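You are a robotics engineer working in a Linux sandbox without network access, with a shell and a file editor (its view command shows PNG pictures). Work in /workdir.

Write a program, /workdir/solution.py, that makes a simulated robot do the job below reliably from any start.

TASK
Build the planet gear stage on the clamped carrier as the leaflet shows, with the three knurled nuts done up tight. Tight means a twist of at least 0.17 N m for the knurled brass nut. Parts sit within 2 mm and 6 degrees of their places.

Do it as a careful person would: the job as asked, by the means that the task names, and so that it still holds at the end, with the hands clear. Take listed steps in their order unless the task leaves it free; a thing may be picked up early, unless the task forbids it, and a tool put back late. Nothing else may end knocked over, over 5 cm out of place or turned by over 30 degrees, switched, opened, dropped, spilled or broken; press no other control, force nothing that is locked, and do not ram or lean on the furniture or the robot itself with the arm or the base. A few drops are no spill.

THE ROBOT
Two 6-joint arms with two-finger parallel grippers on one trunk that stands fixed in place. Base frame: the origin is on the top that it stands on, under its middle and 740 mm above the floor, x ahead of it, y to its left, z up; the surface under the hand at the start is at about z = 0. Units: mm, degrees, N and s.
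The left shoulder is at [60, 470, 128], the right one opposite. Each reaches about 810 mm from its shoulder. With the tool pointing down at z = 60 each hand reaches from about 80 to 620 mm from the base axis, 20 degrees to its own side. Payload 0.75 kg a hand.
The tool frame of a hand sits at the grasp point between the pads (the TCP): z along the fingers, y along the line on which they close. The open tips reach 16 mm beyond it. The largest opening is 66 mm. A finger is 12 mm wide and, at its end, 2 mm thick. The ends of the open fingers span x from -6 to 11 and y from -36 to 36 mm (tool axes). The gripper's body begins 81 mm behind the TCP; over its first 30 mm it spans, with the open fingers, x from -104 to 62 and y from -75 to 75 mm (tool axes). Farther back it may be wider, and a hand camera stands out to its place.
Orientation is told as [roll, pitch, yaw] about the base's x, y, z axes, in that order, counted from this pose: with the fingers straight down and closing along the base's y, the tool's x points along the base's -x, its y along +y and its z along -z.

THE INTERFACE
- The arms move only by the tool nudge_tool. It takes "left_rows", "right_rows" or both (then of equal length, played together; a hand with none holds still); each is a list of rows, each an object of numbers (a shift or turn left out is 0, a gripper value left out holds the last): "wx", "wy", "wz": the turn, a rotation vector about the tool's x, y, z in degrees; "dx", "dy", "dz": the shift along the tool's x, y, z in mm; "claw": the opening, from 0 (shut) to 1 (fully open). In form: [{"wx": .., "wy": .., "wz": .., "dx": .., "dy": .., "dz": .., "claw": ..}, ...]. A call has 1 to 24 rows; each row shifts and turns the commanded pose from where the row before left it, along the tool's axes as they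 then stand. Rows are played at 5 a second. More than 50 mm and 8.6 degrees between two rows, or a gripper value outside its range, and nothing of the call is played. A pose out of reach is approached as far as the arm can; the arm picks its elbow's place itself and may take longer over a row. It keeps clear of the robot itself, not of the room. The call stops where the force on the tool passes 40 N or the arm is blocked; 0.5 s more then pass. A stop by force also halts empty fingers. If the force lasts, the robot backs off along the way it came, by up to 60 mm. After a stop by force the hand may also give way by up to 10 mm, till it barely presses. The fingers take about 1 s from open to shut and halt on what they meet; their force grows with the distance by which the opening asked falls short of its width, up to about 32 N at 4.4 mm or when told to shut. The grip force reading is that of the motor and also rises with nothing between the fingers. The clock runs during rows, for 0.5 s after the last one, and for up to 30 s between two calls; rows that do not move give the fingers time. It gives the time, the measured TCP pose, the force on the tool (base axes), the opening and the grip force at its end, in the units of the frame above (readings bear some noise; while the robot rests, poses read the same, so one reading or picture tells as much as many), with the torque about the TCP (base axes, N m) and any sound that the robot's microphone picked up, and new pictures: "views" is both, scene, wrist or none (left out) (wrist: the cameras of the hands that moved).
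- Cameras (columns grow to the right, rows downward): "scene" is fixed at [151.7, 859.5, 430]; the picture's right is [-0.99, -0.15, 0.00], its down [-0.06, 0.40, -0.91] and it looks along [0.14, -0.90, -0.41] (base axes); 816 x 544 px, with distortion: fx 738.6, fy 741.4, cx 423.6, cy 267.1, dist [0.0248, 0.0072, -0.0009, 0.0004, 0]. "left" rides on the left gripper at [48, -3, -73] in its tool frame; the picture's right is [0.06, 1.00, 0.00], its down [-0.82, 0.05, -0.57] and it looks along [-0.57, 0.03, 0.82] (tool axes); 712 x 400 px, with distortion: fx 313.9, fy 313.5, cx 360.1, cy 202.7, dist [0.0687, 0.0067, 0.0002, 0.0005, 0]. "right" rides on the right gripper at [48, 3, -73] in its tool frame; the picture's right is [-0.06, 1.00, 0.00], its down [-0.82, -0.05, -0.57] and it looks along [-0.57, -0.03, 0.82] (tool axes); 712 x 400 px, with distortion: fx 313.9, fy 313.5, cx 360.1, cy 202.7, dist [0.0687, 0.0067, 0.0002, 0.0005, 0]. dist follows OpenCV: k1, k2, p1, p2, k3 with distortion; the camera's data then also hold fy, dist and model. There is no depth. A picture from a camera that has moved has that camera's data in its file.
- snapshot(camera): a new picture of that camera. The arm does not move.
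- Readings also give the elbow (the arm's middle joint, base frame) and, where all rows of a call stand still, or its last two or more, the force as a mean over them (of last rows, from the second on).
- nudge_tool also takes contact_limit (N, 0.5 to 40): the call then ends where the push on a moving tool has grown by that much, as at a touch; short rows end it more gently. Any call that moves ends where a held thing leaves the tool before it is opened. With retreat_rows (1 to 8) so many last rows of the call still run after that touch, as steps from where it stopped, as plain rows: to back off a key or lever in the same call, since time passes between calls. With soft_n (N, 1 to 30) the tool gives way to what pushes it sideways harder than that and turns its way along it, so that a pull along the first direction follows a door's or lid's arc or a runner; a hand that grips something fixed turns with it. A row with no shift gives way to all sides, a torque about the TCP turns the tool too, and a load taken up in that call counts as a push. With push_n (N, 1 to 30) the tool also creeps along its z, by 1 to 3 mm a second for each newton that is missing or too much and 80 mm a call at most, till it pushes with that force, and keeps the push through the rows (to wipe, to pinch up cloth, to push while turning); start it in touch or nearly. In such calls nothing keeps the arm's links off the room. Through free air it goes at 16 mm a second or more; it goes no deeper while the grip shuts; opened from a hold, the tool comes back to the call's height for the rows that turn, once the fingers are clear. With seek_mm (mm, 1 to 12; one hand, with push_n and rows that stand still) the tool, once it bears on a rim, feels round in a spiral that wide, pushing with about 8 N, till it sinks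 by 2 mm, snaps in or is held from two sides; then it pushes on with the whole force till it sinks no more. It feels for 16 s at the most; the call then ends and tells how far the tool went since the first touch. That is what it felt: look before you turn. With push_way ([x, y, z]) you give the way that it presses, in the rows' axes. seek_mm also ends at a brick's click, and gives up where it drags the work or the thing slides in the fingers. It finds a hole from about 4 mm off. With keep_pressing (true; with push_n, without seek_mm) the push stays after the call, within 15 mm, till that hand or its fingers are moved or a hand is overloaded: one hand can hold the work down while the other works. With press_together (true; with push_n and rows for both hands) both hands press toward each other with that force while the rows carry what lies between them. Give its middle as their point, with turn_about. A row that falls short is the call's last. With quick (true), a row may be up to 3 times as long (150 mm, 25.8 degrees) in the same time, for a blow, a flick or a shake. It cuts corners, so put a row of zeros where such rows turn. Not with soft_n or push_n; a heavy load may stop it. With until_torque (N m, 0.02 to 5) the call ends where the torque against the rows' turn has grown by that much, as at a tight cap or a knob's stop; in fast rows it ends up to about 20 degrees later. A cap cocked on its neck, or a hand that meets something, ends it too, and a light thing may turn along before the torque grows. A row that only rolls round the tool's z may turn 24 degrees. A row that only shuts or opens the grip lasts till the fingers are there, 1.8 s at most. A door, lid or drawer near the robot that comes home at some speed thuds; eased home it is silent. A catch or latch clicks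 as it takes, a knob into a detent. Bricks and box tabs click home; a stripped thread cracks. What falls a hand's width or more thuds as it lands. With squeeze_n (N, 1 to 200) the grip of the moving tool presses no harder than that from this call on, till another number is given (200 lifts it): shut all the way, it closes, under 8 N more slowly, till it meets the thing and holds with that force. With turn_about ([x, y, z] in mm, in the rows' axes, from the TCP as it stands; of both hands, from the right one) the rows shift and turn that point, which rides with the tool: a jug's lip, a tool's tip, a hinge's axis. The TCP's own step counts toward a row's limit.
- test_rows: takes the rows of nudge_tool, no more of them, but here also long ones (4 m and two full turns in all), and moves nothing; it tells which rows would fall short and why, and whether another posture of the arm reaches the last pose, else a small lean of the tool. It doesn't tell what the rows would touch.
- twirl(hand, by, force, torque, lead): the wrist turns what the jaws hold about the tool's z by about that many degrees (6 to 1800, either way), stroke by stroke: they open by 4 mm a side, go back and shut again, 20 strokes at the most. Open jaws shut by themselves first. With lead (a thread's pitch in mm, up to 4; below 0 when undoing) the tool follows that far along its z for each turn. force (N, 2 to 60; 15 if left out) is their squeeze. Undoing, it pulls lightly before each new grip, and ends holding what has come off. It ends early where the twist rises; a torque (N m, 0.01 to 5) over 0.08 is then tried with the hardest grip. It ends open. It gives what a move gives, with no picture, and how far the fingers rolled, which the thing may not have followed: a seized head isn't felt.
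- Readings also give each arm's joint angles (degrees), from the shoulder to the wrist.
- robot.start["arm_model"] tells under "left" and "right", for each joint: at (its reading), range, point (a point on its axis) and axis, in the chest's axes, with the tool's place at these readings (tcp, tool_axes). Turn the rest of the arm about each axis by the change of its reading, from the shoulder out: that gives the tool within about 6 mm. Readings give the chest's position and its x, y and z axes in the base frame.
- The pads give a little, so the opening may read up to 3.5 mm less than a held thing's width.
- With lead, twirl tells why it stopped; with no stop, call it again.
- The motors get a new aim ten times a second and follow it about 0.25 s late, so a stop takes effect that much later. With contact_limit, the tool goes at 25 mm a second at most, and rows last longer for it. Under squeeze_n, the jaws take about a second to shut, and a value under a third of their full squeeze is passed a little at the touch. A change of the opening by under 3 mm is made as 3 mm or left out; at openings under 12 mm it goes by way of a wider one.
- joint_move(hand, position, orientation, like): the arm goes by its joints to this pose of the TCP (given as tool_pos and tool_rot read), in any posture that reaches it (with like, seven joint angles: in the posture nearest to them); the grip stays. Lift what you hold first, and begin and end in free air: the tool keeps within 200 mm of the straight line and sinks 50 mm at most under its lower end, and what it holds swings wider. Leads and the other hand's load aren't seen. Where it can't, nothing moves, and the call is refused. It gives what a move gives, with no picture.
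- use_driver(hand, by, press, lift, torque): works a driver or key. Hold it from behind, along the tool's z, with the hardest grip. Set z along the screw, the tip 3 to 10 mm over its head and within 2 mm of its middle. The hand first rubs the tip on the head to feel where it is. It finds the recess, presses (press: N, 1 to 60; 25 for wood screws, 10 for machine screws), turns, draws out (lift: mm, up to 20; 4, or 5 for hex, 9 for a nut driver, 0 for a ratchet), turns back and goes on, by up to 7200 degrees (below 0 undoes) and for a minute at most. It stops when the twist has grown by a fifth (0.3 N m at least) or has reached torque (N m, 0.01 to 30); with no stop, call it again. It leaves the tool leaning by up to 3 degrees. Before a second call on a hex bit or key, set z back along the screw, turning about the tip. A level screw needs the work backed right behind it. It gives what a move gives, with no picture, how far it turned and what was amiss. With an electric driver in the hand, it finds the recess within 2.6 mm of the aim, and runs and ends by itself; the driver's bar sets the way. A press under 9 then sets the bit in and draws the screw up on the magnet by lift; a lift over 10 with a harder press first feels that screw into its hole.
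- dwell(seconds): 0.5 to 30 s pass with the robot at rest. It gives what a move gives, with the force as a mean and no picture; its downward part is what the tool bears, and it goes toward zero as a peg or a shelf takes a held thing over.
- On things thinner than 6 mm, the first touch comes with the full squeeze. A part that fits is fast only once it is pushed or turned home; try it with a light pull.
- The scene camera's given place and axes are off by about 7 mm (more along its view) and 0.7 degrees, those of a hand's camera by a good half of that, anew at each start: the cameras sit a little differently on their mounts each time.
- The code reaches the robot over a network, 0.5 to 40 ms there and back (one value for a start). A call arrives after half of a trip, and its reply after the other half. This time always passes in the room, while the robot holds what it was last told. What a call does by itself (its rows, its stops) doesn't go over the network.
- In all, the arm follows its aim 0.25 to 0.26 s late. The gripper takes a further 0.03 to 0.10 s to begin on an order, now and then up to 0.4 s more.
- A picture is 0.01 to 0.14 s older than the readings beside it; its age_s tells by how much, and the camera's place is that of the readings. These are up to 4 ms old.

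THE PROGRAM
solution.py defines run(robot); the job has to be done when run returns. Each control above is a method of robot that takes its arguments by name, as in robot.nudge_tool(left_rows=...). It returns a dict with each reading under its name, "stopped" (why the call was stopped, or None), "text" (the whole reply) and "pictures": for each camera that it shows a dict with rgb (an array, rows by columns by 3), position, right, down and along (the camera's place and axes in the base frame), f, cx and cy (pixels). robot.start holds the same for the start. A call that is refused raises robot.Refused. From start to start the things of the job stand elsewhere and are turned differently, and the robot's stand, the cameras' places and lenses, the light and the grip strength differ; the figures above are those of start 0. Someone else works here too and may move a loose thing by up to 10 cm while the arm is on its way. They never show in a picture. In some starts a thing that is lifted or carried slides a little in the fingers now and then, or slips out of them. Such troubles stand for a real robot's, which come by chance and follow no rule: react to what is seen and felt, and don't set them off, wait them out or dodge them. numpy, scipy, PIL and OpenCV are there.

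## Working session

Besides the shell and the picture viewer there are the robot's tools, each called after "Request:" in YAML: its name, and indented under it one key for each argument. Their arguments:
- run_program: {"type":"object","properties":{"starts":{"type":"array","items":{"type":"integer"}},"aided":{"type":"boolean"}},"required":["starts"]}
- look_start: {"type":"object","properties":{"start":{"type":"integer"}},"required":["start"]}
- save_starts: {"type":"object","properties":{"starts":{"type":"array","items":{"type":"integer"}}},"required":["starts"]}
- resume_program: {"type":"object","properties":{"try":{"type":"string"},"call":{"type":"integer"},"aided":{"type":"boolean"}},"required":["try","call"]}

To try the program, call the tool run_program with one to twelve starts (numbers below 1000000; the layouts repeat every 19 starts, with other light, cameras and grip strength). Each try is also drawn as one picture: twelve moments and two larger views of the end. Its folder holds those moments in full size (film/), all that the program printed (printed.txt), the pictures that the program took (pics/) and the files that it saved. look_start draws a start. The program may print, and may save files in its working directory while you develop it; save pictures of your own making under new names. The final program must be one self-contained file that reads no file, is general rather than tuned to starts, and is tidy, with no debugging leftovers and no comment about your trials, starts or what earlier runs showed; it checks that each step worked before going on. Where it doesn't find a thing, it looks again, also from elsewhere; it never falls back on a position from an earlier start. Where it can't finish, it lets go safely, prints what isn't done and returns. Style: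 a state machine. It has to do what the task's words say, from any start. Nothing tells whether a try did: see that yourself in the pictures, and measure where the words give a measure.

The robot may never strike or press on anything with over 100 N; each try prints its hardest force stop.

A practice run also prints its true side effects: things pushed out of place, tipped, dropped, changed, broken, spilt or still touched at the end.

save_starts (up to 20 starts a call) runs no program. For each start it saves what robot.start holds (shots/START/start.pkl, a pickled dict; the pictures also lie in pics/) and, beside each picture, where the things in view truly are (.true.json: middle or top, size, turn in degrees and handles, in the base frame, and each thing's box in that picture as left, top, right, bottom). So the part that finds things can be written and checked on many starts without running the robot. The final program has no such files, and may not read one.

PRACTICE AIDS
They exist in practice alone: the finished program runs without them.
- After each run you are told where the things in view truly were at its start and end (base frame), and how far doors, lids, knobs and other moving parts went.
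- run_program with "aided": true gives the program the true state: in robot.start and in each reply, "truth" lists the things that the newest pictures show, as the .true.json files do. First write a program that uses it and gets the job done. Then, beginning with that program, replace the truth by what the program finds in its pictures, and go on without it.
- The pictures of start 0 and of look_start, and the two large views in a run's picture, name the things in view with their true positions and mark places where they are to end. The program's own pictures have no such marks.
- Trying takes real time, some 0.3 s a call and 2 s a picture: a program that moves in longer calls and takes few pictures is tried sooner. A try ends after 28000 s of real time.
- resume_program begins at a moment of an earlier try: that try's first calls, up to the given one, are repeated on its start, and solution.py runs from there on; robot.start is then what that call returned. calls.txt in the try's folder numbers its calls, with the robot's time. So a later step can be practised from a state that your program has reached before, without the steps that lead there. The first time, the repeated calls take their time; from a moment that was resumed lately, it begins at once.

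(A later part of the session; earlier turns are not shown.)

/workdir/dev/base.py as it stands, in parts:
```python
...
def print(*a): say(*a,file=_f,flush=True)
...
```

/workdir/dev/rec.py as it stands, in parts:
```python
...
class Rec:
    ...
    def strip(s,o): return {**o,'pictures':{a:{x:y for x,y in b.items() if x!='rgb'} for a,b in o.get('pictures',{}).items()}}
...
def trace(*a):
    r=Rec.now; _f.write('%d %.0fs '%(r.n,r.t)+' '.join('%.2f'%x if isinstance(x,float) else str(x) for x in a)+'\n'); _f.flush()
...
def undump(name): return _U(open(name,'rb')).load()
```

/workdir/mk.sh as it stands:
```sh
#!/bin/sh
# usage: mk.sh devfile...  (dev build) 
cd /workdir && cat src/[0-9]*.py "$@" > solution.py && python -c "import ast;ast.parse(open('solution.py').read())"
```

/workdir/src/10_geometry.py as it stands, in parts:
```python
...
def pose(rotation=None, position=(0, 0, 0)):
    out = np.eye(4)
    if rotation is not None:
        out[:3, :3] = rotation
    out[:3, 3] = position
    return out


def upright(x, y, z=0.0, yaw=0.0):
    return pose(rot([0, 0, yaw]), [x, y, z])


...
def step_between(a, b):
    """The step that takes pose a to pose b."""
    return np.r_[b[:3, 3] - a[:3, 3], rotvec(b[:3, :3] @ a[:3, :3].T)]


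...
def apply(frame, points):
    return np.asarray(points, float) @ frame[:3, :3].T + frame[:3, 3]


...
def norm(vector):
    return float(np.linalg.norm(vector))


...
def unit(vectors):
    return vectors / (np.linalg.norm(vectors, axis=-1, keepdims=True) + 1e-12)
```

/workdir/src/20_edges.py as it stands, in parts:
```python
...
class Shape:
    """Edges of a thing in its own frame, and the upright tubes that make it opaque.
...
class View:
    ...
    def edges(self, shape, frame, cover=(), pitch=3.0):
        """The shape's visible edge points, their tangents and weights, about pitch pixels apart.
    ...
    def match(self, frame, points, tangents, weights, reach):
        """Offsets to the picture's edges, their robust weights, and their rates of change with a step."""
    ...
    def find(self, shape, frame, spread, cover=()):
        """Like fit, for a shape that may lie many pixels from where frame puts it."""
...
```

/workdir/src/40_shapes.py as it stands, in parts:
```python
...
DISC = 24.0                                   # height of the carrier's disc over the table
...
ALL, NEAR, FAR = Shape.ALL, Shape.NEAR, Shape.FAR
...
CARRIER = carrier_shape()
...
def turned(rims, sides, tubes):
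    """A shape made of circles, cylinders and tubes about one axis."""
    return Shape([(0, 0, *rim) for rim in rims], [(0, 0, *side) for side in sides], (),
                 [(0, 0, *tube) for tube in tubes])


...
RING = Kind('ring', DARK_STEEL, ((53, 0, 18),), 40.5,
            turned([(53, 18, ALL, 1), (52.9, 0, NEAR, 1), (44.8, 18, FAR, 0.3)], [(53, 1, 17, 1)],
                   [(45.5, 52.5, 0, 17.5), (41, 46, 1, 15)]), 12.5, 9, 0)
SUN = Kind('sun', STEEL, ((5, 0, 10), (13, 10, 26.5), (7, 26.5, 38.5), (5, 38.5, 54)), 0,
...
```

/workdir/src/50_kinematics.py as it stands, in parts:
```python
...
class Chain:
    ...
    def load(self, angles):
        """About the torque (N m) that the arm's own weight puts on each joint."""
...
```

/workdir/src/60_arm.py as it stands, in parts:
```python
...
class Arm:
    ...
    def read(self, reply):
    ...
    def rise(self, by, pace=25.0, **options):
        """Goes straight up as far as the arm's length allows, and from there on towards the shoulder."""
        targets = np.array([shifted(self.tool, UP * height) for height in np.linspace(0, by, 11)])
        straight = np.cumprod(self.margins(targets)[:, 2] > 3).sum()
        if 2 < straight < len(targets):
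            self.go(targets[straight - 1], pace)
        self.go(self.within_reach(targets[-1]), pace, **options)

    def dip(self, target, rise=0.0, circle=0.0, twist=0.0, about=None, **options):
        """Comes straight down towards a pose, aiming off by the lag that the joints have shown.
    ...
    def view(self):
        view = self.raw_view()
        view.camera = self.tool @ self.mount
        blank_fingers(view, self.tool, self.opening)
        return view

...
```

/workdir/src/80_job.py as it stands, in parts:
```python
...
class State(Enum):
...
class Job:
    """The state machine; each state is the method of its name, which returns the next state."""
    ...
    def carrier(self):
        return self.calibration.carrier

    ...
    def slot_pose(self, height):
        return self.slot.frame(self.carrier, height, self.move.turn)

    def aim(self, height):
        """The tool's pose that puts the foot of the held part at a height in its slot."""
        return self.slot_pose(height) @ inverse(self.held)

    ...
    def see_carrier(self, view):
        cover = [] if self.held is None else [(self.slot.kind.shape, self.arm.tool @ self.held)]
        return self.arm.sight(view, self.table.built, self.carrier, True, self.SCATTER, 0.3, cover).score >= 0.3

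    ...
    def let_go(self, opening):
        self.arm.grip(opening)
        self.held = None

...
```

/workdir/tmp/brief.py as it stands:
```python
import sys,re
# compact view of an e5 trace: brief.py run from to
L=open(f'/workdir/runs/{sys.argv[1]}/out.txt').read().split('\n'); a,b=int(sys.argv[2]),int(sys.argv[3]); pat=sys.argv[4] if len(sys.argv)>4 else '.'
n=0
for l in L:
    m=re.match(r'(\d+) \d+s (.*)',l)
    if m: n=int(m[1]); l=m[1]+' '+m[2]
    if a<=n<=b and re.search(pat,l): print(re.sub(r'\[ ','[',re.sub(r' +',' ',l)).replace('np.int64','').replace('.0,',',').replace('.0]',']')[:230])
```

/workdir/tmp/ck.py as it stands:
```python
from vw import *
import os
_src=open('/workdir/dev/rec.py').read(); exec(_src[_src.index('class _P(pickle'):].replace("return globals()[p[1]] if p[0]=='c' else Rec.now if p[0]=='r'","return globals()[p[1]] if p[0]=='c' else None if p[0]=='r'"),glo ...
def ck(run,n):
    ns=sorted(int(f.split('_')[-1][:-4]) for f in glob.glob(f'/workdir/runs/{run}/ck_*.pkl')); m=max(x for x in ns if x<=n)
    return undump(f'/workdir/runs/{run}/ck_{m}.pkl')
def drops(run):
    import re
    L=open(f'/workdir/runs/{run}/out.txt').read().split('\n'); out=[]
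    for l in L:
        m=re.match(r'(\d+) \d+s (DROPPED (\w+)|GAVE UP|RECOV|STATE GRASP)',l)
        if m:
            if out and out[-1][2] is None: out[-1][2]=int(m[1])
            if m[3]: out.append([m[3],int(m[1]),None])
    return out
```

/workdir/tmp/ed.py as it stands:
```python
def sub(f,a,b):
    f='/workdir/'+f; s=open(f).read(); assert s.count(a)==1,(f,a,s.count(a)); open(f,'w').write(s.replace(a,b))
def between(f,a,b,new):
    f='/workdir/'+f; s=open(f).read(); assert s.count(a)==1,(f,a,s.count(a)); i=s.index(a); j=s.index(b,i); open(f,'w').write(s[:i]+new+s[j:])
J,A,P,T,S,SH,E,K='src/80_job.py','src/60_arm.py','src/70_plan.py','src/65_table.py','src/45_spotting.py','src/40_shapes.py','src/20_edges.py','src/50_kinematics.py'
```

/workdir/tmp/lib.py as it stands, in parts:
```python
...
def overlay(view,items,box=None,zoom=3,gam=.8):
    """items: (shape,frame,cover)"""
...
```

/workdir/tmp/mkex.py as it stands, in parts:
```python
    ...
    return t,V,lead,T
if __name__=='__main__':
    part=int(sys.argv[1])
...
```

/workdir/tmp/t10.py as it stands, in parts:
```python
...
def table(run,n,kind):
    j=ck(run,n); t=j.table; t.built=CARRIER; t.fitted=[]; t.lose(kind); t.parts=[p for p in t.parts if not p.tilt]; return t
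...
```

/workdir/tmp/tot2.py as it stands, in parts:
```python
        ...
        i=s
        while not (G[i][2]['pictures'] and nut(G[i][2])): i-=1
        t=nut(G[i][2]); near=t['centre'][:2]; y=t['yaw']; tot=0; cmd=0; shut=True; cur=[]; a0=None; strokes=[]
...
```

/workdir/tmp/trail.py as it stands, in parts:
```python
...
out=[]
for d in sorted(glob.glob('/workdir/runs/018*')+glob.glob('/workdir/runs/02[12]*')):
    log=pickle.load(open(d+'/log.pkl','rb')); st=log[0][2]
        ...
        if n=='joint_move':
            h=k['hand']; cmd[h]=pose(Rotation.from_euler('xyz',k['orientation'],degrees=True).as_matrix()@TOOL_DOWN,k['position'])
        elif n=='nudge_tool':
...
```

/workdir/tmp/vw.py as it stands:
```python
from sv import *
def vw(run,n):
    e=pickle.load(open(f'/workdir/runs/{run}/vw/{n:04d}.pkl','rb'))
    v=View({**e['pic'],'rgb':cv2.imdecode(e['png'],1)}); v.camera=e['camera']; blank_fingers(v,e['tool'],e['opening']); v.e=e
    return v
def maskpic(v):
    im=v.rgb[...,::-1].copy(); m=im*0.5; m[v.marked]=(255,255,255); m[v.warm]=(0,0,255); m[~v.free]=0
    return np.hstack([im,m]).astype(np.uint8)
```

```bash
cd /workdir/tmp; cat > trail3.py <<'E'
import pickle,sys,numpy as np
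np.set_printoptions(precision=2,suppress=True,linewidth=200)
O=pickle.load(open('trail.pkl','rb'))
E=[e for e in O if e['tag'] and e['tag'][2]=='r' and (e['tag'][:2]==('INSERT',0) or e['tag'][0] in('GRASP',)) and e['F'][2]<6]
T=np.array([e['q']-e['a'] for e in E]); print(len(E),np.median(T,0))
def rep(n,P,sel=slice(None)):
    X=np.array([e['rates'][:3]@(p-t) for e,t,p in zip(E,T,P)])[sel]; print(n,'z',np.percentile(X[:,2],[1,5,25,50,75,95,99]),'xy',np.percentile(np.hypot(X[:,0],X[:,1]),[50,75,90,99]))
rep('const',np.tile(np.median(T,0),(len(T),1)))
for g in (.2,.35,.5,.7):
    P=[]; mem={}
    for e,t in zip(E,T):
        k=e['run'],e['hand']; p=mem.get(k,np.median(T,0)); P.append(p); mem[k]=p+g*(t-p)
    rep('run %.2f'%g,P)
# regress on load
for j in (1,2,4):
    A=np.array([[1,e['load'][1],e['load'][2],e['load'][4],{'ring':.4,'plate':.3,'planet':.08,'sun':.06}.get(e['tag'][3],.02)*(e['tag'][0]=='INSERT')] for e in E]); c=np.linalg.lstsq(A,T[:,j],rcond=None)[0]; print(j,c,T[:,j].std(),(T[:,j]-A@c).std())
for k in sorted({(e['run'],e['hand']) for e in E})[:14]:
    t=np.array([t for e,t in zip(E,T) if (e['run'],e['hand'])==k]); print(k,len(t),t.mean(0),t.std(0))
E
python trail3.py
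```

```text
207 [ 0.14 -0.33 -0.12  0.05 -0.2  -0.07]
const z [-7.23 -5.07 -1.5  -0.37  0.69  1.99  2.92] xy [1.3  1.8  2.68 4.37]
run 0.20 z [-6.69 -4.35 -1.43 -0.3   0.58  2.01  3.29] xy [1.1  1.59 2.31 3.54]
run 0.35 z [-6.87 -4.53 -1.22 -0.29  0.68  2.1   3.5 ] xy [1.05 1.58 2.27 3.37]
run 0.50 z [-7.56 -4.54 -1.25 -0.22  0.79  2.22  3.51] xy [1.11 1.58 2.28 3.54]
run 0.70 z [-7.77 -4.7  -1.31 -0.16  0.92  2.4   4.01] xy [1.13 1.6  2.27 4.04]
1 [-0.03 -0.09  0.11  0.15 -0.9 ] 0.31386145558187756 0.27353274546225853
2 [ 0.32  0.07 -0.31 -0.31 -0.31] 0.47317034775698663 0.4694227902259408
4 [-0.73 -0.07  0.37 -0.87  0.08] 0.345401962542369 0.3411900962211913
('018_start114', 'left') 4 [ 0.14 -0.26  0.19  0.22 -0.47  0.04] [0.13 0.34 0.25 0.17 0.21 0.26]
('018_start114', 'right') 4 [ 0.05 -0.41  0.13  0.01 -0.41 -0.07] [0.11 0.57 0.4  0.12 0.28 0.08]
('018_start117', 'right') 12 [-0.02 -0.19 -0.42  0.06 -0.11 -0.27] [0.1  0.23 0.4  0.12 0.2  0.14]
('018_start121', 'left') 4 [ 0.26 -0.42 -0.29 -0.08  0.26  0.18] [0.05 0.18 0.28 0.06 0.22 0.03]
('018_start121', 'right') 7 [ 0.02 -0.62 -0.01 -0.09 -0.14  0.12] [0.09 0.25 0.16 0.11 0.17 0.1 ]
('018_start123', 'left') 2 [ 0.03 -0.43 -0.23  0.03 -0.14  0.  ] [0.03 0.2  0.29 0.   0.28 0.07]
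('018_start123', 'right') 6 [ 0.29 -0.46 -0.01 -0.   -0.06  0.14] [0.1  0.35 0.37 0.16 0.33 0.09]
('021_start134', 'left') 8 [ 0.1  -0.18 -0.17  0.08 -0.14  0.12] [0.09 0.14 0.3  0.09 0.24 0.17]
('021_start134', 'right') 12 [-0.   -0.51 -0.6   0.17  0.28 -0.36] [0.16 0.23 0.35 0.31 0.46 0.55]
('021_start135', 'left') 9 [ 0.15 -0.56  0.29  0.14 -0.24 -0.08] [0.08 0.22 0.2  0.1  0.19 0.15]
('021_start135', 'right') 10 [ 0.13 -0.42 -0.12  0.1  -0.02 -0.22] [0.13 0.21 0.25 0.14 0.25 0.31]
('021_start136', 'left') 2 [ 0.27 -0.57  0.    0.09 -0.14  0.06] [0.03 0.25 0.13 0.33 0.2  0.15]
('021_start136', 'right') 23 [ 0.19 -0.28 -0.18  0.06 -0.2  -0.22] [0.11 0.16 0.23 0.21 0.2  0.29]
('021_start141', 'left') 12 [ 0.11 -0.43  0.04  0.03 -0.26 -0.09] [0.13 0.28 0.38 0.11 0.22 0.08]
```

```bash
cd /workdir; cat > tmp/ring.py <<'E'
import glob,pickle,re,numpy as np
np.set_printoptions(precision=1,suppress=True)
for d in sorted(glob.glob('runs/01[5-9]*')+glob.glob('runs/02*')):
    try: log=pickle.load(open(d+'/log.pkl','rb')); L=open(d+'/out.txt').read().split('\n')
    except: continue
    kind=None; seen=[]; last=None; n0=None
    for l in L:
        m=re.match(r'(\d+) \d+s (.*)',l)
        if not m: continue
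        t=re.sub(' +',' ',m[2].strip())
        if t.startswith('PLAN'): kind=t.split()[1]
        if kind=='ring' and t.startswith('dip') and ' h ' in t: last=t
        if kind=='ring' and t.startswith('placed'): seen.append(t[:46]); n0=int(m[1])
    if not seen: continue
    hist=[]
    for i,(n,k,o) in enumerate(log):
        T=o.get('truth') or []
        r=[t for t in T if t['name']=='toothed ring gear']; p=[t for t in T if 'carrier' in t['name'] and 'top' not in t['name']]
        if r and p and i>=n0:
            v=(tuple(np.subtract(r[0]['centre'][:2],p[0]['centre'][:2])))
            if not hist or hist[-1][1]!=v: hist.append((i,v))
    print(d[5:],last[:48],'|',seen[-2],'|',' '.join('%d:(%g,%g)'%(i,*v) for i,v in hist[:8]))
E
python tmp/ring.py; python - <<'E'
import pickle
log=pickle.load(open('/workdir/runs/022_start142/log.pkl','rb'))
for t in log[-8][2].get('truth') or [x[2]['truth'] for x in log if x[2].get('truth')][-1]: print(t)
E
```

```text
018_start114 dip [-0.8 -1.1 -8.3] h -17.8 off 1.6 tilt 0.6 F  | placed 0.78 n174 [-0.8 -1.5 -1.8 -0.1 0.2 0. ] | 
018_start117 dip [-0.9 -0.5 -2.4] h -13.2 off 1.0 tilt 0.1 F  | placed 0.77 n148 [-0.2 -1. -1.9 -0.2 0.3 -0. ] | 
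018_start121 dip [-0.4 -0.9 -4. ] h -15.6 off 1.1 tilt 0.4 F  | placed 0.77 n156 [ 0.4 -0.5 -1.7 -0.6 -0.3 0.  | 
018_start123 dip [ 0.4 -0.7 -4.9] h -19.4 off 0.9 tilt 0.2 F  | placed 0.87 n141 [ 0.4 -1.1 -1.8 0.5 0.1 0. ]  | 
{'name': 'planet pin', 'centre': [322.0, -48.0, 32.0], 'size': [10.0, 10.0, 39.0], 'yaw': 139.0, 'tilt': 0, 'foot_top_z': [12.0, 51.0]}
{'name': 'flanged bronze bush', 'centre': [322.0, -48.0, 34.0], 'size': [22.0, 22.0, 19.0], 'yaw': -18.0, 'tilt': 0, 'foot_top_z': [24.0, 43.0]}
{'name': 'planet gear', 'centre': [322.0, -48.0, 34.0], 'size': [33.0, 33.0, 16.0], 'yaw': 151.0, 'tilt': 0, 'foot_top_z': [26.0, 42.0]}
{'name': 'planet pin', 'centre': [362.0, -25.0, 32.0], 'size': [10.0, 10.0, 39.0], 'yaw': -168.0, 'tilt': 0, 'foot_top_z': [12.0, 51.0]}
{'name': 'flanged bronze bush', 'centre': [322.0, -2.0, 34.0], 'size': [22.0, 22.0, 19.0], 'yaw': 131.0, 'tilt': 0, 'foot_top_z': [24.0, 43.0]}
{'name': 'planet gear', 'centre': [322.0, -2.0, 34.0], 'size': [33.0, 33.0, 16.0], 'yaw': 28.0, 'tilt': 0, 'foot_top_z': [26.0, 42.0]}
{'name': 'planet pin', 'centre': [322.0, -2.0, 32.0], 'size': [10.0, 10.0, 39.0], 'yaw': 79.0, 'tilt': 0, 'foot_top_z': [12.0, 51.0]}
{'name': 'flanged bronze bush', 'centre': [362.0, -25.0, 34.0], 'size': [22.0, 22.0, 19.0], 'yaw': -71.0, 'tilt': 0, 'foot_top_z': [24.0, 43.0]}
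{'name': 'planet gear', 'centre': [361.0, -25.0, 34.0], 'size': [33.0, 33.0, 16.0], 'yaw': 82.0, 'tilt': 0, 'foot_top_z': [26.0, 42.0]}
{'name': 'toothed ring gear', 'centre': [334.0, -27.0, 33.0], 'size': [106.0, 106.0, 18.0], 'yaw': -144.0, 'tilt': 0, 'foot_top_z': [24.0, 42.0]}
{'name': 'sun gear shaft', 'centre': [335.0, -25.0, 41.0], 'size': [27.0, 27.0, 54.0], 'yaw': 110.0, 'tilt': 0, 'foot_top_z': [14.0, 68.0]}
{'name': 'carrier top plate', 'centre': [335.0, -25.0, 52.0], 'size': [76.0, 76.0, 17.0], 'yaw': -90.0, 'tilt': 0, 'foot_top_z': [44.0, 61.0]}
{'name': 'sun shaft bearing', 'centre': [335.0, -25.0, 58.0], 'size': [26.0, 26.0, 8.0], 'yaw': 38.0, 'tilt': 0, 'foot_top_z': [54.0, 62.0]}
{'name': 'knurled brass nut', 'centre': [306.0, -25.0, 63.0], 'size': [24.0, 24.0, 22.0], 'yaw': 132.0, 'tilt': 0, 'foot_top_z': [52.0, 74.0]}
{'name': 'knurled brass nut', 'centre': [349.0, -50.0, 63.0], 'size': [24.0, 24.0, 22.0], 'yaw': -60.0, 'tilt': 0, 'foot_top_z': [52.0, 74.0]}
{'name': 'knurled brass nut', 'centre': [350.0, 0.0, 63.0], 'size': [24.0, 24.0, 22.0], 'yaw': -33.0, 'tilt': 0, 'foot_top_z': [52.0, 74.0]}Traceback (most recent call last):
  File "/workdir/tmp/ring.py", line 22, in <module>
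    print(d[5:],last[:48],'|',seen[-2],'|',' '.join('%d:(%g,%g)'%(i,*v) for i,v in hist[:8]))
                ~~~~^^^^^
TypeError: 'NoneType' object is not subscriptable
```

```bash
cd /workdir; python - <<'E'
s=open('tmp/ring.py').read()
s=s.replace("p=[t for t in T if 'carrier' in t['name'] and 'top' not in t['name']]","p=[t['centre'][:2] for t in T if t['name']=='planet pin' and t['centre'][2]>28]").replace("if r and p and i>=n0","if r and len(p)==3 and i>=n0").replace("p[0]['centre'][:2])))","np.mean(p,0)).round(1)))").replace("if not seen: continue","if not seen or not last: continue")
open('tmp/ring.py','w').write(s)
E
python tmp/ring.py
```

```text
018_start114 dip [-0.8 -1.1 -8.3] h -17.8 off 1.6 tilt 0.6 F  | placed 0.78 n174 [-0.8 -1.5 -1.8 -0.1 0.2 0. ] | 
018_start117 dip [-0.9 -0.5 -2.4] h -13.2 off 1.0 tilt 0.1 F  | placed 0.77 n148 [-0.2 -1. -1.9 -0.2 0.3 -0. ] | 
018_start121 dip [-0.4 -0.9 -4. ] h -15.6 off 1.1 tilt 0.4 F  | placed 0.77 n156 [ 0.4 -0.5 -1.7 -0.6 -0.3 0.  | 
018_start123 dip [ 0.4 -0.7 -4.9] h -19.4 off 0.9 tilt 0.2 F  | placed 0.87 n141 [ 0.4 -1.1 -1.8 0.5 0.1 0. ]  | 
021_start134 dip [-0.5 0.2 -4.4] h -15.7 off 0.5 tilt 0.2 F [ | placed 0.69 n189 [ 0.2 1.2 -1.1 0.5 -0.3 0. ]  | 196:(0,1) 221:(0,0.7) 222:(0,1) 223:(0,0.7) 235:(0,0.3) 239:(0,1) 240:(-0.3,1.3) 271:(-0.3,1)
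021_start135 dip [ 1.5 -0.8 -2.5] h -12.8 off 1.8 tilt 0.1 F  | placed 0.74 n154 [ 1.8 0.3 -2. 0.2 -0.1 0. ] T | 213:(1.7,0) 222:(1.7,-0.3) 224:(1.7,0) 225:(1.7,-0.3) 226:(2,-0.7) 227:(1,-1.7) 252:(1,-1.3) 276:(1,-1)
021_start136 dip [-0.4 -0.1 -0.8] h -11.7 off 0.4 tilt 0.1 F  | placed 0.82 n138 [-0. -0.2 -2.2 0.5 -0.1 0. ]  | 217:(0.3,-1) 226:(0.3,-1.3) 228:(0,-1.7) 243:(0,-1) 255:(0,-1.3) 257:(0,-1) 263:(0,-1.3) 265:(0,-1)
021_start141 dip [-0.6 -1.3 -4.2] h -17.4 off 1.5 tilt 0.3 F  | placed 0.69 n168 [-0.6 -0.6 -2. 0.1 0.1 0. ] T | 188:(-1.3,-1) 199:(-1.3,-1.3) 200:(-1,-1) 216:(-1,-1.3) 217:(-1,-1) 249:(-1,-0.7) 251:(-1.3,-1.3) 264:(-1,-1)
022_start137 dip [-1. -0.6 -5. ] h -18.1 off 1.2 tilt 0.1 F [ | placed 0.81 n157 [-1.1 0.4 -1.5 -0.1 -0.3 0. ] | 175:(-2,-0.3) 189:(-0.7,0) 218:(-1.3,-0.3)
022_start138 dip [-1. -0. -0.3] h -10.5 off 1.0 tilt 0.0 F [- | placed 0.77 n138 [-0.8 -0.4 -2.2 0.4 -0.4 0. ] | 174:(0,-1)
022_start140 dip [-1. -0.3 -3.4] h -15.8 off 1.5 tilt 0.7 F [ | placed 0.76 n169 [-1.4 -0.5 -2. 0.1 0.2 0. ] T | 199:(-2,0) 209:(-2,-0.7) 213:(-2.3,-0.7) 215:(-1.3,-1) 228:(-1,-0.7) 239:(-1,-1) 241:(-1,-0.7) 242:(-1,-1)
022_start142 dip [-0.9 -1.5 -2.5] h -13.4 off 2.1 tilt 0.4 F  | placed 0.80 n159 [-0.6 -1.9 -1.7 0.2 -0.2 -0.  | 185:(-2.3,-2.3) 194:(-2,-2.3) 195:(-2,-2) 266:(-1.3,-2)
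```

```bash
cd /workdir; ls runs/022_start142/pics | sed -n '1,6p'; python tmp/brief.py 022_start142 176 200; ls runs/022_start142/ck_1[6-9]*; cat src/30_fingers.py
```

```text
000_left.json
000_left.png
000_right.json
000_right.png
000_scene.json
000_scene.png
176 dip [-0.4 1.2 -0.2] F [-0.6 -0.5 2.9]
176 see part 0.72 n179 [-0.2 0.4 -0.4 0. ] TRUE [243. -255.] [0, 18] t0 y157.0
177 grip 0 -> 12.2
178 held 0.79/0.79 n140 [1.2 -0.3 0.9 -0.3 0.6 0.8]
178 STATE CARRY 9
179 see car 0.50 n625 [0.2 0.1 -0. 0. ] 
179 held 0.82/0.82 n143 [0.2 0.1 0.1 -0.2 0.1 0.1]
180 see car 0.48 n663 [-0. 0. 0.1 0. ] 
180 held 0.81/0.82 n145 [-0.1 0. 0.2 -0.1 -0. -0.1]
180 STATE INSERT 9
181 dip r [0.3 -1. -3.2] h 0.7 off 1.2 tilt 0.4 F [1. 2.1 0.6]
181 see car 0.43 n593 [0.1 0.1 -0.1 0. ] 
181 held 0.67/0.68 n143 [0.1 0. 0.2 0.1 0.6 -0.1]
182 dip [-0.6 -1.4 -5.7] h -10.8 off 2.1 tilt 0.6 F [2.8 6.3 -1.8]
182 STATE LOWER 9
183 dip [-0.9 -1.5 -2.5] h -13.4 off 2.1 tilt 0.4 F [-0.8 -2.1 -2. ]
184 grip 18 -> 17.9
184 STATE CHECK 9
185 see car 0.39 n720 [0.2 -0.1 -0.1 -0.1] 
185 placed 0.80 n159 [-0.6 -1.9 -1.7 0.2 -0.2 -0. ] TRUE [333. -27.] [24, 42] t0 y-144.0
185 placed 0.55 n154 [-3.7 -1.5 1.1 -1.4 -2. 0. ] TRUE [333. -27.] [24, 42] t0 y-144.0
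185 STATE CHOOSE 10
185 PLAN sun right cost 0.0 at [288.6 -373.2] tilt 0 score 2.36 lean 0 span 10 
185 STATE APPROACH 10
186 see part 0.61 n89 [0.3 -0. -0. -0. ] TRUE [280. -374.] [0, 54] t0 y110.0
187 see part 0.61 n143 [-0.7 1. 0.1 0. ] TRUE [280. -374.] [0, 54] t0 y110.0
187 STATE GRASP 10
188 dip [1.3 -0.4 1.3] F [1.1 1.2 4.7]
188 see part 0.63 n175 [-0.4 0.3 0.1 0. ] TRUE [280. -374.] [0, 54] t0 y110.0
189 grip 0 -> 9.0
190 held 0.60/0.64 n118 [0.2 0.4 -0.1 -0.4 -0.4 -0. ]
190 STATE CARRY 10
191 see car 0.45 n700 [0.1 0.1 0.1 -0. ] 
191 held 0.61/0.60 n119 [-0.1 -0. 0.1 0. -0.1 -0. ]
192 see car 0.42 n739 [-0.1 0.1 -0.1 -0. ] 
192 held 0.62/0.63 n118 [0.1 -0. -0.5 0. -0.1 0. ]
192 STATE INSERT 10
193 dip r [-0.6 -1.2 -3.9] h 0.1 off 2.1 tilt 0.8 F [3.6 5.4 4.6]
193 see car 0.38 n756 [-0.1 0.2 -0.5 -0. ] 
193 held 0.63/0.63 n117 [-0.1 -0.1 -0.1 0.1 -0.2 0. ]
194 dip [-0.8 -0.1 -1.1] h -6.1 off 0.9 tilt 0.3 F [2. 3.4 4. ]
194 STATE LOWER 10
195 dip [0. -0.1 -0.8] h -13.8 off 0.3 tilt 0.2 F [0.9 2.4 4.4]
196 dip [-0.1 -0.2 -2.3] h -16.1 off 0.4 tilt 0.2 F [5.5 7.2 6.4]
197 grip 16 -> 16.0
197 STATE CHECK 10
198 see car 0.37 n899 [0.1 0. -0. -0. ] 
198 placed 0.71 n111 [0.4 -0.1 0. 0.1 -0.6 0. ] TRUE [335. -25.] [14, 68] t0 y110.0
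198 placed 0.66 n112 [0. -0.1 3.1 -0. -1. -0. ] TRUE [335. -25.] [14, 68] t0 y110.0
198 STATE CHOOSE 11
198 PLAN plate right cost 0.2 at [381.3 -190.5] tilt 0 score 6.49 lean 0 span 32 
198 STATE APPROACH 11
199 see part 0.72 n360 [0.8 1.1 -0.8 0. ] TRUE [374. -194.] [0, 17] t0 y-79.0
200 see part 0.58 n619 [-0.7 0.6 -0.5 -0. ] TRUE [374. -194.] [0, 17] t0 y-79.0
200 STATE GRASP 11
runs/022_start142/ck_162.pkl
runs/022_start142/ck_170.pkl
runs/022_start142/ck_171.pkl
runs/022_start142/ck_178.pkl
runs/022_start142/ck_184.pkl
runs/022_start142/ck_185.pkl
runs/022_start142/ck_190.pkl
runs/022_start142/ck_197.pkl
runs/022_start142/ck_198.pkl
# ---------------------------------------------------------------- the gripper (tool axes)

FULL_OPENING = 66.0
TIP = 16.0                                  # how far the fingertips reach beyond the TCP
TIP_FRONT, TIP_BACK = 8.4, -1.45            # where a fingertip's end lies along x
FRONT_EDGE = np.array([0.201, 0.436, -1.0])
BACK_EDGE = np.array([-0.362, 0.101, -1.0])
BODY = np.array([(x, y * side, z) for side in (-1, 1) for x, y, z in (
    (62, 15, -70), (62, 20, -100), (40, 25, -70), (25, 45, -65), (25, 75, -65), (0, 75, -65), (-30, 75, -65),
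    (-30, 45, -65), (-55, 25, -85), (-80, 25, -88), (-104, 25, -88), (-104, 25, -135), (-30, 75, -105),
    (25, 75, -105), (40, 30, -150), (-50, 30, -150), (35, 40, -200), (-35, 40, -200))], float)


def finger_corners(opening):
    """Outer front, inner front and inner back corner of the fingertip on the +y side."""
    y = opening / 2 - 0.04
    return np.array([[TIP_FRONT, y + 1.96, TIP], [TIP_FRONT, y, TIP], [TIP_BACK, y, TIP]])


def finger_shape(opening):
    outer, front, back = finger_corners(opening)
    edges = [(front - (1, 0, 0), back + (1, 0, 0), 2), (back + 2 * BACK_EDGE, back + 38 * BACK_EDGE, 1),
             (outer + 2 * FRONT_EDGE, outer + 36 * FRONT_EDGE, 1)]
    return Shape(lines=[(a * (1, side, 1), b * (1, side, 1), np.zeros(3), weight)
                        for side in (-1, 1) for a, b, weight in edges])


def finger_points(opening):
    """Points all over both fingers."""
    outer, front, back = finger_corners(opening)
    sections = []
    for height in (0, 5, 11, 18, 26, 35, 46, 60):
        a, b = outer + height * FRONT_EDGE, back + height * BACK_EDGE
        sections += [np.linspace(a, (b[0], a[1], a[2]), 3), np.linspace((a[0], b[1], a[2]), b, 3)]
    return np.vstack([np.vstack(sections) * (1, side, 1) for side in (-1, 1)])


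def blank_fingers(view, tool, opening):
    """Marks the pixels of the view that the fingers cover."""
    outer, front, back = finger_corners(opening)
    root = outer + 43 * FRONT_EDGE
    outline = np.vstack([np.linspace(root + (0, 75, 0), root, 6), np.linspace(root, outer, 6), [front],
                         np.linspace(back, back + 75 * BACK_EDGE, 8)])
    covered = np.zeros(view.free.shape, np.uint8)
    for side in (-1, 1):
        pixels = view.project(apply(tool, outline * (1, side, 1)))
        pixels = np.vstack([pixels, [pixels[-1, 0], 1000], [pixels[0, 0], 1000]])
        cv2.fillPoly(covered, [np.round(pixels).astype(np.int32)], 1)
    view.free &= cv2.dilate(covered, np.ones((7, 7), np.uint8)) == 0


def camera_mount(view, tool, opening):
    """The camera's true pose in the tool's axes, from the fingers in its picture, and the fit's score."""
    shape = finger_shape(opening)
    fits = [view.fit(shape, view.search(shape, shifted(tool, depth * view.camera[:3, 2]), 14),
                     [5, 5, 5, 0.25, 0.25, 0.25], reaches=(6, 4, 3, 2, 1.5, 1.5), prior=tool)
            for depth in np.arange(-18, 19, 3)]
    best = max(fits, key=lambda fit: fit.score)
    return inverse(best.pose) @ view.camera, best.score
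```

```bash
cd /workdir/tmp; cat > ring2.py <<'E'
from ck import *
import re
def checkview(run,n,log):
    j=undump(f'/workdir/runs/{run}/ck_{n}.pkl'); a=j.arm
    pic=dict(log[n][2]['pictures'][a.hand]); f=sorted(glob.glob(f'/workdir/runs/{run}/pics/*_{a.hand}.json'))
    import json
    g=min(f,key=lambda f:norm(np.subtract(json.load(open(f))['position'],pic['position'])))
    pic['rgb']=cv2.imread(g[:-4]+'png')[...,::-1]; a.picture=pic
    return j,a.view(),log[n][2].get('truth')
def cases(kinds=('ring',)):
  for d in sorted(glob.glob('/workdir/runs/02[12]*')):
    run=d[14:]; log=pickle.load(open(d+'/log.pkl','rb')); kind=None; seen=set()
    for l in open(d+'/out.txt'):
        m=re.match(r'(\d+) \d+s (.*)',l)
        if not m: continue
        t=m[2].strip()
        if t.startswith('STATE CHOOSE') and kind in kinds and prev.startswith('placed'):
            yield (run,kind,*checkview(run,int(m[1]),log))
        if t.startswith('PLAN'): kind=t.split()[1]
        prev=t
if __name__=='__main__':
  ims=[]
  for run,kind,j,v,T in cases():
    r=[t for t in T if t['name']=='toothed ring gear'][0]['centre'][:2]; p=[t['centre'][:2] for t in T if t['name']=='planet pin' and t['centre'][2]>28]
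    fr=j.carrier@upright(0,0,DISC); cover=[(CARRIER,j.carrier)]
    f=v.find(RING.shape,fr,np.diag(np.square([2,2,.05,.05,.05,1])),cover)
    res=[]
    for sh in (turned([(53,18,NEAR,1)],[],[]),turned([(53,18,FAR,1)],[],[]),turned([(52.9,0,NEAR,1)],[],[]),turned([],[(53,1,17,1)],[])):
        pts,t,w=v.edges(sh,f.pose,cover); 
        if len(pts)<3: res.append(np.nan); continue
        off,tr,rates=v.match(f.pose,pts,t,w,3); out=unit(apply(f.pose,pts*(1,1,0))-f.pose[:3,3]); g=(rates[:,:3]*out).sum(1); res.append((tr*g)@off/((tr*g)@g))
    print(run,'true',np.subtract(r,np.mean(p,0)),'fit',step_between(fr,f.pose)[:3],'%.2f'%f.score,'res',np.array(res),'eye',(v.eye-fr[:3,3]).round())
    ims.append(overlay(v,[(RING.shape,f.pose,cover)],box=(120,60,600,400),zoom=1.6))
  cv2.imwrite('a.png',np.vstack([np.hstack(ims[:2]),np.hstack(ims[-2:])]))
E
rm -f a.png; python ring2.py
```

```text
021_start134 true [0. 1.] fit [ 0.68  0.37 -0.01] 0.48 res [-0.04 -0.07  0.02 -0.08] eye [ 77. -27. 144.]Traceback (most recent call last):
  File "/workdir/tmp/ring2.py", line 29, in <module>
    pts,t,w=v.edges(sh,f.pose,cover);
            ~~~~~~~^^^^^^^^^^^^^^^^^
  File "/workdir/src/20_edges.py", line 152, in edges
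    points, tangents, weights = shape.samples(eye, pitch * norm(eye) / self.focal[0])
                                ~~~~~~~~~~~~~^^^^^^^^^^^^^^^^^^^^^^^^^^^^^^^^^^^^^^^^
  File "/workdir/src/20_edges.py", line 55, in samples
    return (np.vstack([o[0] for o in out]), np.vstack([o[1] for o in out]),
            ~~~~~~~~~^^^^^^^^^^^^^^^^^^^^^
    return _nx.concatenate(arrs, 0, dtype=dtype, casting=casting)
           ~~~~~~~~~~~~~~~^^^^^^^^^^^^^^^^^^^^^^^^^^^^^^^^^^^^^^^
ValueError: need at least one array to concatenate
```

```bash
cd /workdir/tmp; sed -i 's/,turned(\[\],\[(53,1,17,1)\],\[\])):/):/' ring2.py; rm -f a.png; python ring2.py
```

```text
021_start134 true [0. 1.] fit [ 0.68  0.37 -0.01] 0.48 res [-0.04 -0.07  0.02] eye [ 77. -27. 144.]
021_start135 true [1.67 0.  ] fit [ 1.29 -0.3  -0.  ] 0.34 res [ 0.01 -0.18 -0.02] eye [ 21. -59. 159.]
021_start136 true [ 0.33 -1.  ] fit [-0.59 -0.97 -0.  ] 0.40 res [-0.02 -0.2   0.02] eye [ 15. -59. 168.]
021_start141 true [-1.33 -1.  ] fit [-0.69 -0.31 -0.  ] 0.39 res [ 0.02 -0.54  0.03] eye [-63.  24. 168.]
022_start137 true [-2.   -0.33] fit [-1.44 -0.1  -0.01] 0.45 res [-0.01 -0.48 -0.03] eye [-66. -11. 156.]
022_start138 true [ 0. -1.] fit [-1.46 -1.78 -0.01] 0.33 res [-0.1  -0.18 -0.04] eye [ 18. -60. 173.]
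022_start140 true [-2.  0.] fit [-1.59 -1.04 -0.01] 0.38 res [-0.03 -0.19  0.  ] eye [-65.  19. 174.]
022_start142 true [-2.33 -2.33] fit [-0.6  -0.86 -0.01] 0.27 res [-0.02 -0.18 -0.07] eye [-64. -13. 157.]
```

View /workdir/tmp/a.png

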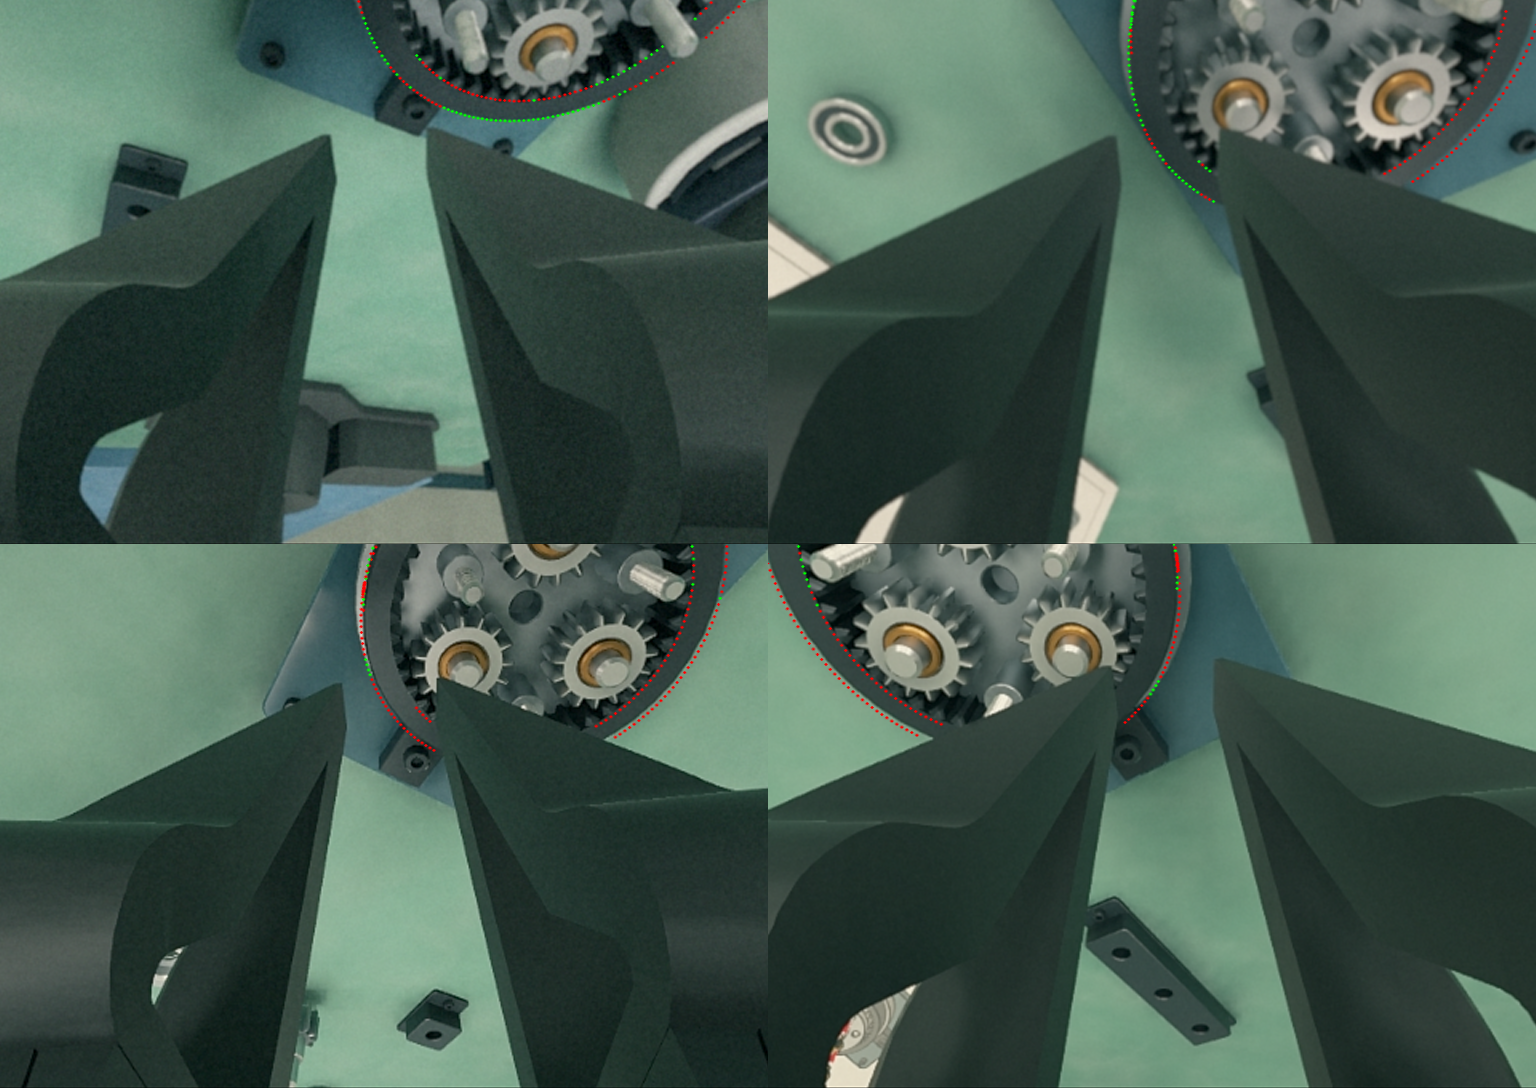

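```bash
cd /workdir/tmp; cat > ring3.py <<'E'
from ring2 import *
ims=[]
for run,kind,j,v,T in cases(('ring','sun','plate','bearing')):
    r=[t for t in T if t['name']=='toothed ring gear']; p=[t['centre'][:2] for t in T if t['name']=='planet pin' and t['centre'][2]>28]
    fr=j.carrier@upright(0,0,DISC); cover=[(Shape(tubes=[t for t in j.table.built.tubes if t[3]<42 or t[3]>55]),j.carrier)]
    fs=[]
    for R in (51.4,51.7,52,52.3,52.6):
        sh=turned([(R,18,ALL,1),(R,0,NEAR,1)],[],[(45.5,R-.5,0,17.5)])
        fs.append(v.find(sh,fr,np.diag(np.square([2,2,.05,.05,.05,1])),cover))
    f=fs[2]
    print(run,kind,'true',np.subtract(r[0]['centre'][:2],np.mean(p,0)) if r and len(p)==3 else '','fit',step_between(fr,f.pose)[:2],np.array([g.score for g in fs]),f.count,'sd',np.sqrt(np.linalg.eigvalsh(np.linalg.inv(f.info[:2,:2]))))
    ims.append(overlay(v,[(turned([(52,18,ALL,1),(52,0,NEAR,1)],[],[(45.5,51.5,0,17.5)]),f.pose,cover)],box=(120,0,600,340),zoom=1.6))
cv2.imwrite('a.png',np.vstack([np.hstack(ims[1:4:2]),np.hstack(ims[-3::2])]))
E
rm -f a.png; python ring3.py
```

```text
021_start134 ring true [0. 1.] fit [0.73 1.57] [0.48 0.55 0.64 0.72 0.61] 119 sd [0.1  0.14]
021_start134 sun true [0. 1.] fit [0.09 1.03] [0.53 0.62 0.66 0.68 0.46] 135 sd [0.08 0.09]
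021_start134 plate true [0.   0.67] fit [-0.54  0.59] [0.27 0.29 0.34 0.33 0.59] 128 sd [0.09 0.12]
021_start134 bearing true [-0.33  1.33] fit [0.22 1.3 ] [0.31 0.31 0.56 0.63 0.66] 121 sd [0.09 0.11]
021_start135 ring true [1.67 0.  ] fit [ 1.95 -0.34] [0.32 0.4  0.41 0.67 0.39] 130 sd [0.09 0.2 ]
021_start135 sun true [ 1.   -1.67] fit [ 0.14 -0.82] [0.39 0.47 0.59 0.6  0.56] 107 sd [0.09 0.13]
021_start135 plate true [ 1.   -1.33] fit [ 0.43 -0.71] [0.46 0.45 0.73 0.59 0.53] 122 sd [0.07 0.11]
021_start135 bearing true [ 1. -1.] fit [ 0.19 -0.96] [0.42 0.43 0.57 0.66 0.43] 120 sd [0.09 0.12]
021_start136 ring true [ 0.33 -1.  ] fit [ 0.32 -1.13] [0.39 0.38 0.48 0.74 0.51] 110 sd [0.1  0.22]
021_start136 sun true [ 0.   -1.67] fit [ 0.08 -0.74] [0.37 0.41 0.69 0.7  0.56] 100 sd [0.08 0.14]
021_start136 plate true [ 0. -1.] fit [-0.36 -0.31] [0.43 0.47 0.46 0.72 0.79] 113 sd [0.13 0.16]
021_start136 bearing true [ 0. -1.] fit [ 0.23 -0.78] [0.46 0.54 0.66 0.69 0.49] 109 sd [0.09 0.14]
021_start141 ring true [-1.33 -1.  ] fit [-1.48  0.05] [0.39 0.47 0.56 0.72 0.47] 130 sd [0.08 0.14]
021_start141 sun true [-1. -1.] fit [-0.8  -1.09] [0.4  0.46 0.54 0.55 0.78] 108 sd [0.1  0.18]
021_start141 plate true [-1.33 -1.33] fit [-1.66 -0.9 ] [0.32 0.5  0.67 0.61 0.52] 124 sd [0.08 0.11]
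021_start141 bearing true [-1.   -1.33] fit [-0.9  -1.31] [0.45 0.54 0.61 0.72 0.66] 115 sd [0.1  0.16]
022_start137 ring true [-2.   -0.33] fit [-1.33  0.04] [0.44 0.48 0.62 0.57 0.75] 124 sd [0.07 0.17]
022_start137 sun true [-0.67  0.  ] fit [-0.6  -0.03] [0.47 0.55 0.66 0.68 0.6 ] 104 sd [0.08 0.13]
022_start137 plate true [-0.67  0.  ] fit [-0.15 -0.12] [0.46 0.5  0.72 0.82 0.52] 120 sd [0.07 0.11]
022_start137 bearing true [-1.33 -0.33] fit [-0.9   0.35] [0.33 0.33 0.53 0.82 0.8 ] 122 sd [0.08 0.11]
022_start138 ring true [ 0. -1.] fit [-0.4  -1.04] [0.33 0.44 0.56 0.68 0.47] 110 sd [0.09 0.22]
022_start138 sun true [ 0. -1.] fit [-0.4  -1.14] [0.38 0.49 0.67 0.76 0.44] 98 sd [0.09 0.16]
022_start138 plate true [ 0. -1.] fit [-0.17 -1.03] [0.44 0.43 0.54 0.82 0.57] 113 sd [0.1  0.14]
022_start138 bearing true [ 0. -1.] fit [-0.32 -0.7 ] [0.31 0.62 0.68 0.75 0.5 ] 115 sd [0.08 0.11]
022_start140 ring true [-2.  0.] fit [-2.3   0.16] [0.39 0.6  0.6  0.76 0.56] 140 sd [0.08 0.12]
022_start140 sun true [-1.33 -1.  ] fit [-1.16 -0.84] [0.46 0.54 0.63 0.74 0.84] 121 sd [0.12 0.15]
022_start140 plate true [-1.   -0.67] fit [-0.34 -1.14] [0.44 0.51 0.58 0.79 0.74] 127 sd [0.12 0.15]
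022_start142 ring true [-2.33 -2.33] fit [-0.9  -1.29] [0.4  0.34 0.44 0.76 0.52] 123 sd [0.1  0.21]
022_start142 sun true [-2. -2.] fit [-1.67 -1.7 ] [0.48 0.58 0.68 0.72 0.52] 99 sd [0.08 0.14]
022_start142 plate true [-2. -2.] fit [-1.58 -2.13] [0.41 0.54 0.73 0.61 0.52] 115 sd [0.07 0.12]
022_start142 bearing true [-2. -2.] fit [-1.   -1.52] [0.33 0.59 0.67 0.72 0.54] 113 sd [0.08 0.12]
```

```bash
cd /workdir; cp -r src old/src_v5; cat > tmp/e1.py <<'E'
from ed import *
sub(SH,"turned([(53, 18, ALL, 1), (52.9, 0, NEAR, 1), (44.8, 18, FAR, 0.3)], [(53, 1, 17, 1)],\n                   [(45.5, 52.5, 0, 17.5), (41, 46, 1, 15)])","turned([(52.35, 18, ALL, 1), (52.3, 0, NEAR, 1), (44.3, 18, FAR, 0.3)], [(52.35, 1, 17, 1)],\n                   [(45, 51.9, 0, 17.5), (41, 46, 1, 15)])")
E
(cd tmp; python e1.py); cat > dev/sunturn.py <<'E'
_lower=Job.lower
def ring_off(j):
    v=j.arm.view(); j.see_carrier(v); fr=j.carrier@upright(0,0,DISC)
    cover=[(Shape(tubes=[t for t in j.table.built.tubes if t[3]<42 or t[3]>55]),j.carrier)]
    f=v.find(RING.shape,fr,np.diag(np.square([2,2,.05,.05,.05,1])),cover); T=Rec.now.last['truth']
    trace('RING',step_between(fr,f.pose)[:2],f.score,f.count,[(t['centre'][:2],t['yaw']) for t in T if t['name'] in('toothed ring gear','sun gear shaft','planet gear')])
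def lower(j):
    lg=Job.let_go; Job.let_go=lambda j,o:None
    _lower(j); Job.let_go=lg
    arm=j.arm; h=j.height
    arm.dip(j.aim(h),look=True); ring_off(j)
    for tw in (14,25,25,40):
        arm.dip(j.aim(h),twist=tw,about=j.slot_pose(h)[:3,3],look=True); ring_off(j)
    j.let_go(16); arm.rise(40,look=True); ring_off(j)
    return State.END
Job.lower=lower
E
echo "022_start142 190" > dev/resume.txt; ./mk.sh dev/rec.py dev/hooks.py dev/sunturn.py
```

```text
(no output)
```

Request:
resume_program:
  try: "022_start142"
  call: 190
  aided: true

```text
start 142: the program ran to its end; ended at 530 s after 17 calls; force stops 0; side effects: none; picture: runs/023_start142/film.png
truly, at the start (base frame, mm): planet pin middle [175.0, 272.0, 20.0], turned 177.0 degrees; flanged bronze bush middle [481.0, -125.0, 10.0], turned 157.0 degrees; planet gear middle [519.0, 224.0, 8.0], turned 88.0 degrees; planet pin middle [221.0, 20.0, 20.0], turned 126.0 degrees; flanged bronze bush middle [461.0, 60.0, 10.0], turned 115.0 degrees; planet gear middle [222.0, 272.0, 8.0], turned 162.0 degrees; planet pin middle [431.0, 99.0, 20.0], turned 115.0 degrees; flanged bronze bush middle [323.0, 324.0, 10.0], turned -70.0 degrees; planet gear middle [307.0, 273.0, 8.0], turned 79.0 degrees; toothed ring gear middle [243.0, -255.0, 9.0], turned 157.0 degrees; sun gear shaft middle [280.0, -374.0, 27.0], turned 110.0 degrees; carrier top plate middle [374.0, -194.0, 9.0], turned -79.0 degrees; sun shaft bearing middle [204.0, -40.0, 4.0], turned 78.0 degrees; knurled brass nut middle [423.0, -442.0, 11.0], turned 157.0 degrees; knurled brass nut middle [103.0, -186.0, 11.0], turned -20.0 degrees; knurled brass nut middle [430.0, -335.0, 11.0], turned -12.0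 degrees
truly, at the end (base frame, mm): planet pin middle [322.0, -48.0, 32.0], turned 148.0 degrees; flanged bronze bush middle [322.0, -48.0, 34.0], turned -18.0 degrees; planet gear middle [322.0, -48.0, 34.0], turned 91.0 degrees; planet pin middle [362.0, -24.0, 32.0], turned -170.0 degrees; flanged bronze bush middle [322.0, -2.0, 34.0], turned 107.0 degrees; planet gear middle [322.0, -2.0, 34.0], turned -32.0 degrees; planet pin middle [322.0, -2.0, 32.0], turned 76.0 degrees; flanged bronze bush middle [362.0, -24.0, 34.0], turned -140.0 degrees; planet gear middle [362.0, -24.0, 34.0], turned 24.0 degrees; toothed ring gear middle [335.0, -27.0, 33.0], turned -163.0 degrees; sun gear shaft middle [335.0, -25.0, 41.0], turned -173.0 degrees; carrier top plate middle [374.0, -194.0, 9.0], turned -79.0 degrees; sun shaft bearing middle [204.0, -40.0, 4.0], turned 78.0 degrees; knurled brass nut middle [423.0, -442.0, 11.0], turned 157.0 degrees; knurled brass nut middle [103.0, -186.0, 11.0], turned -20.0 degrees; knurled brass nut middle [430.0, -335.0, 11.0], turned -12.0 degrees
Not done: sun, plate, bearing, nut, nut, nut. Stopped at the sun, as None.
147 530
```

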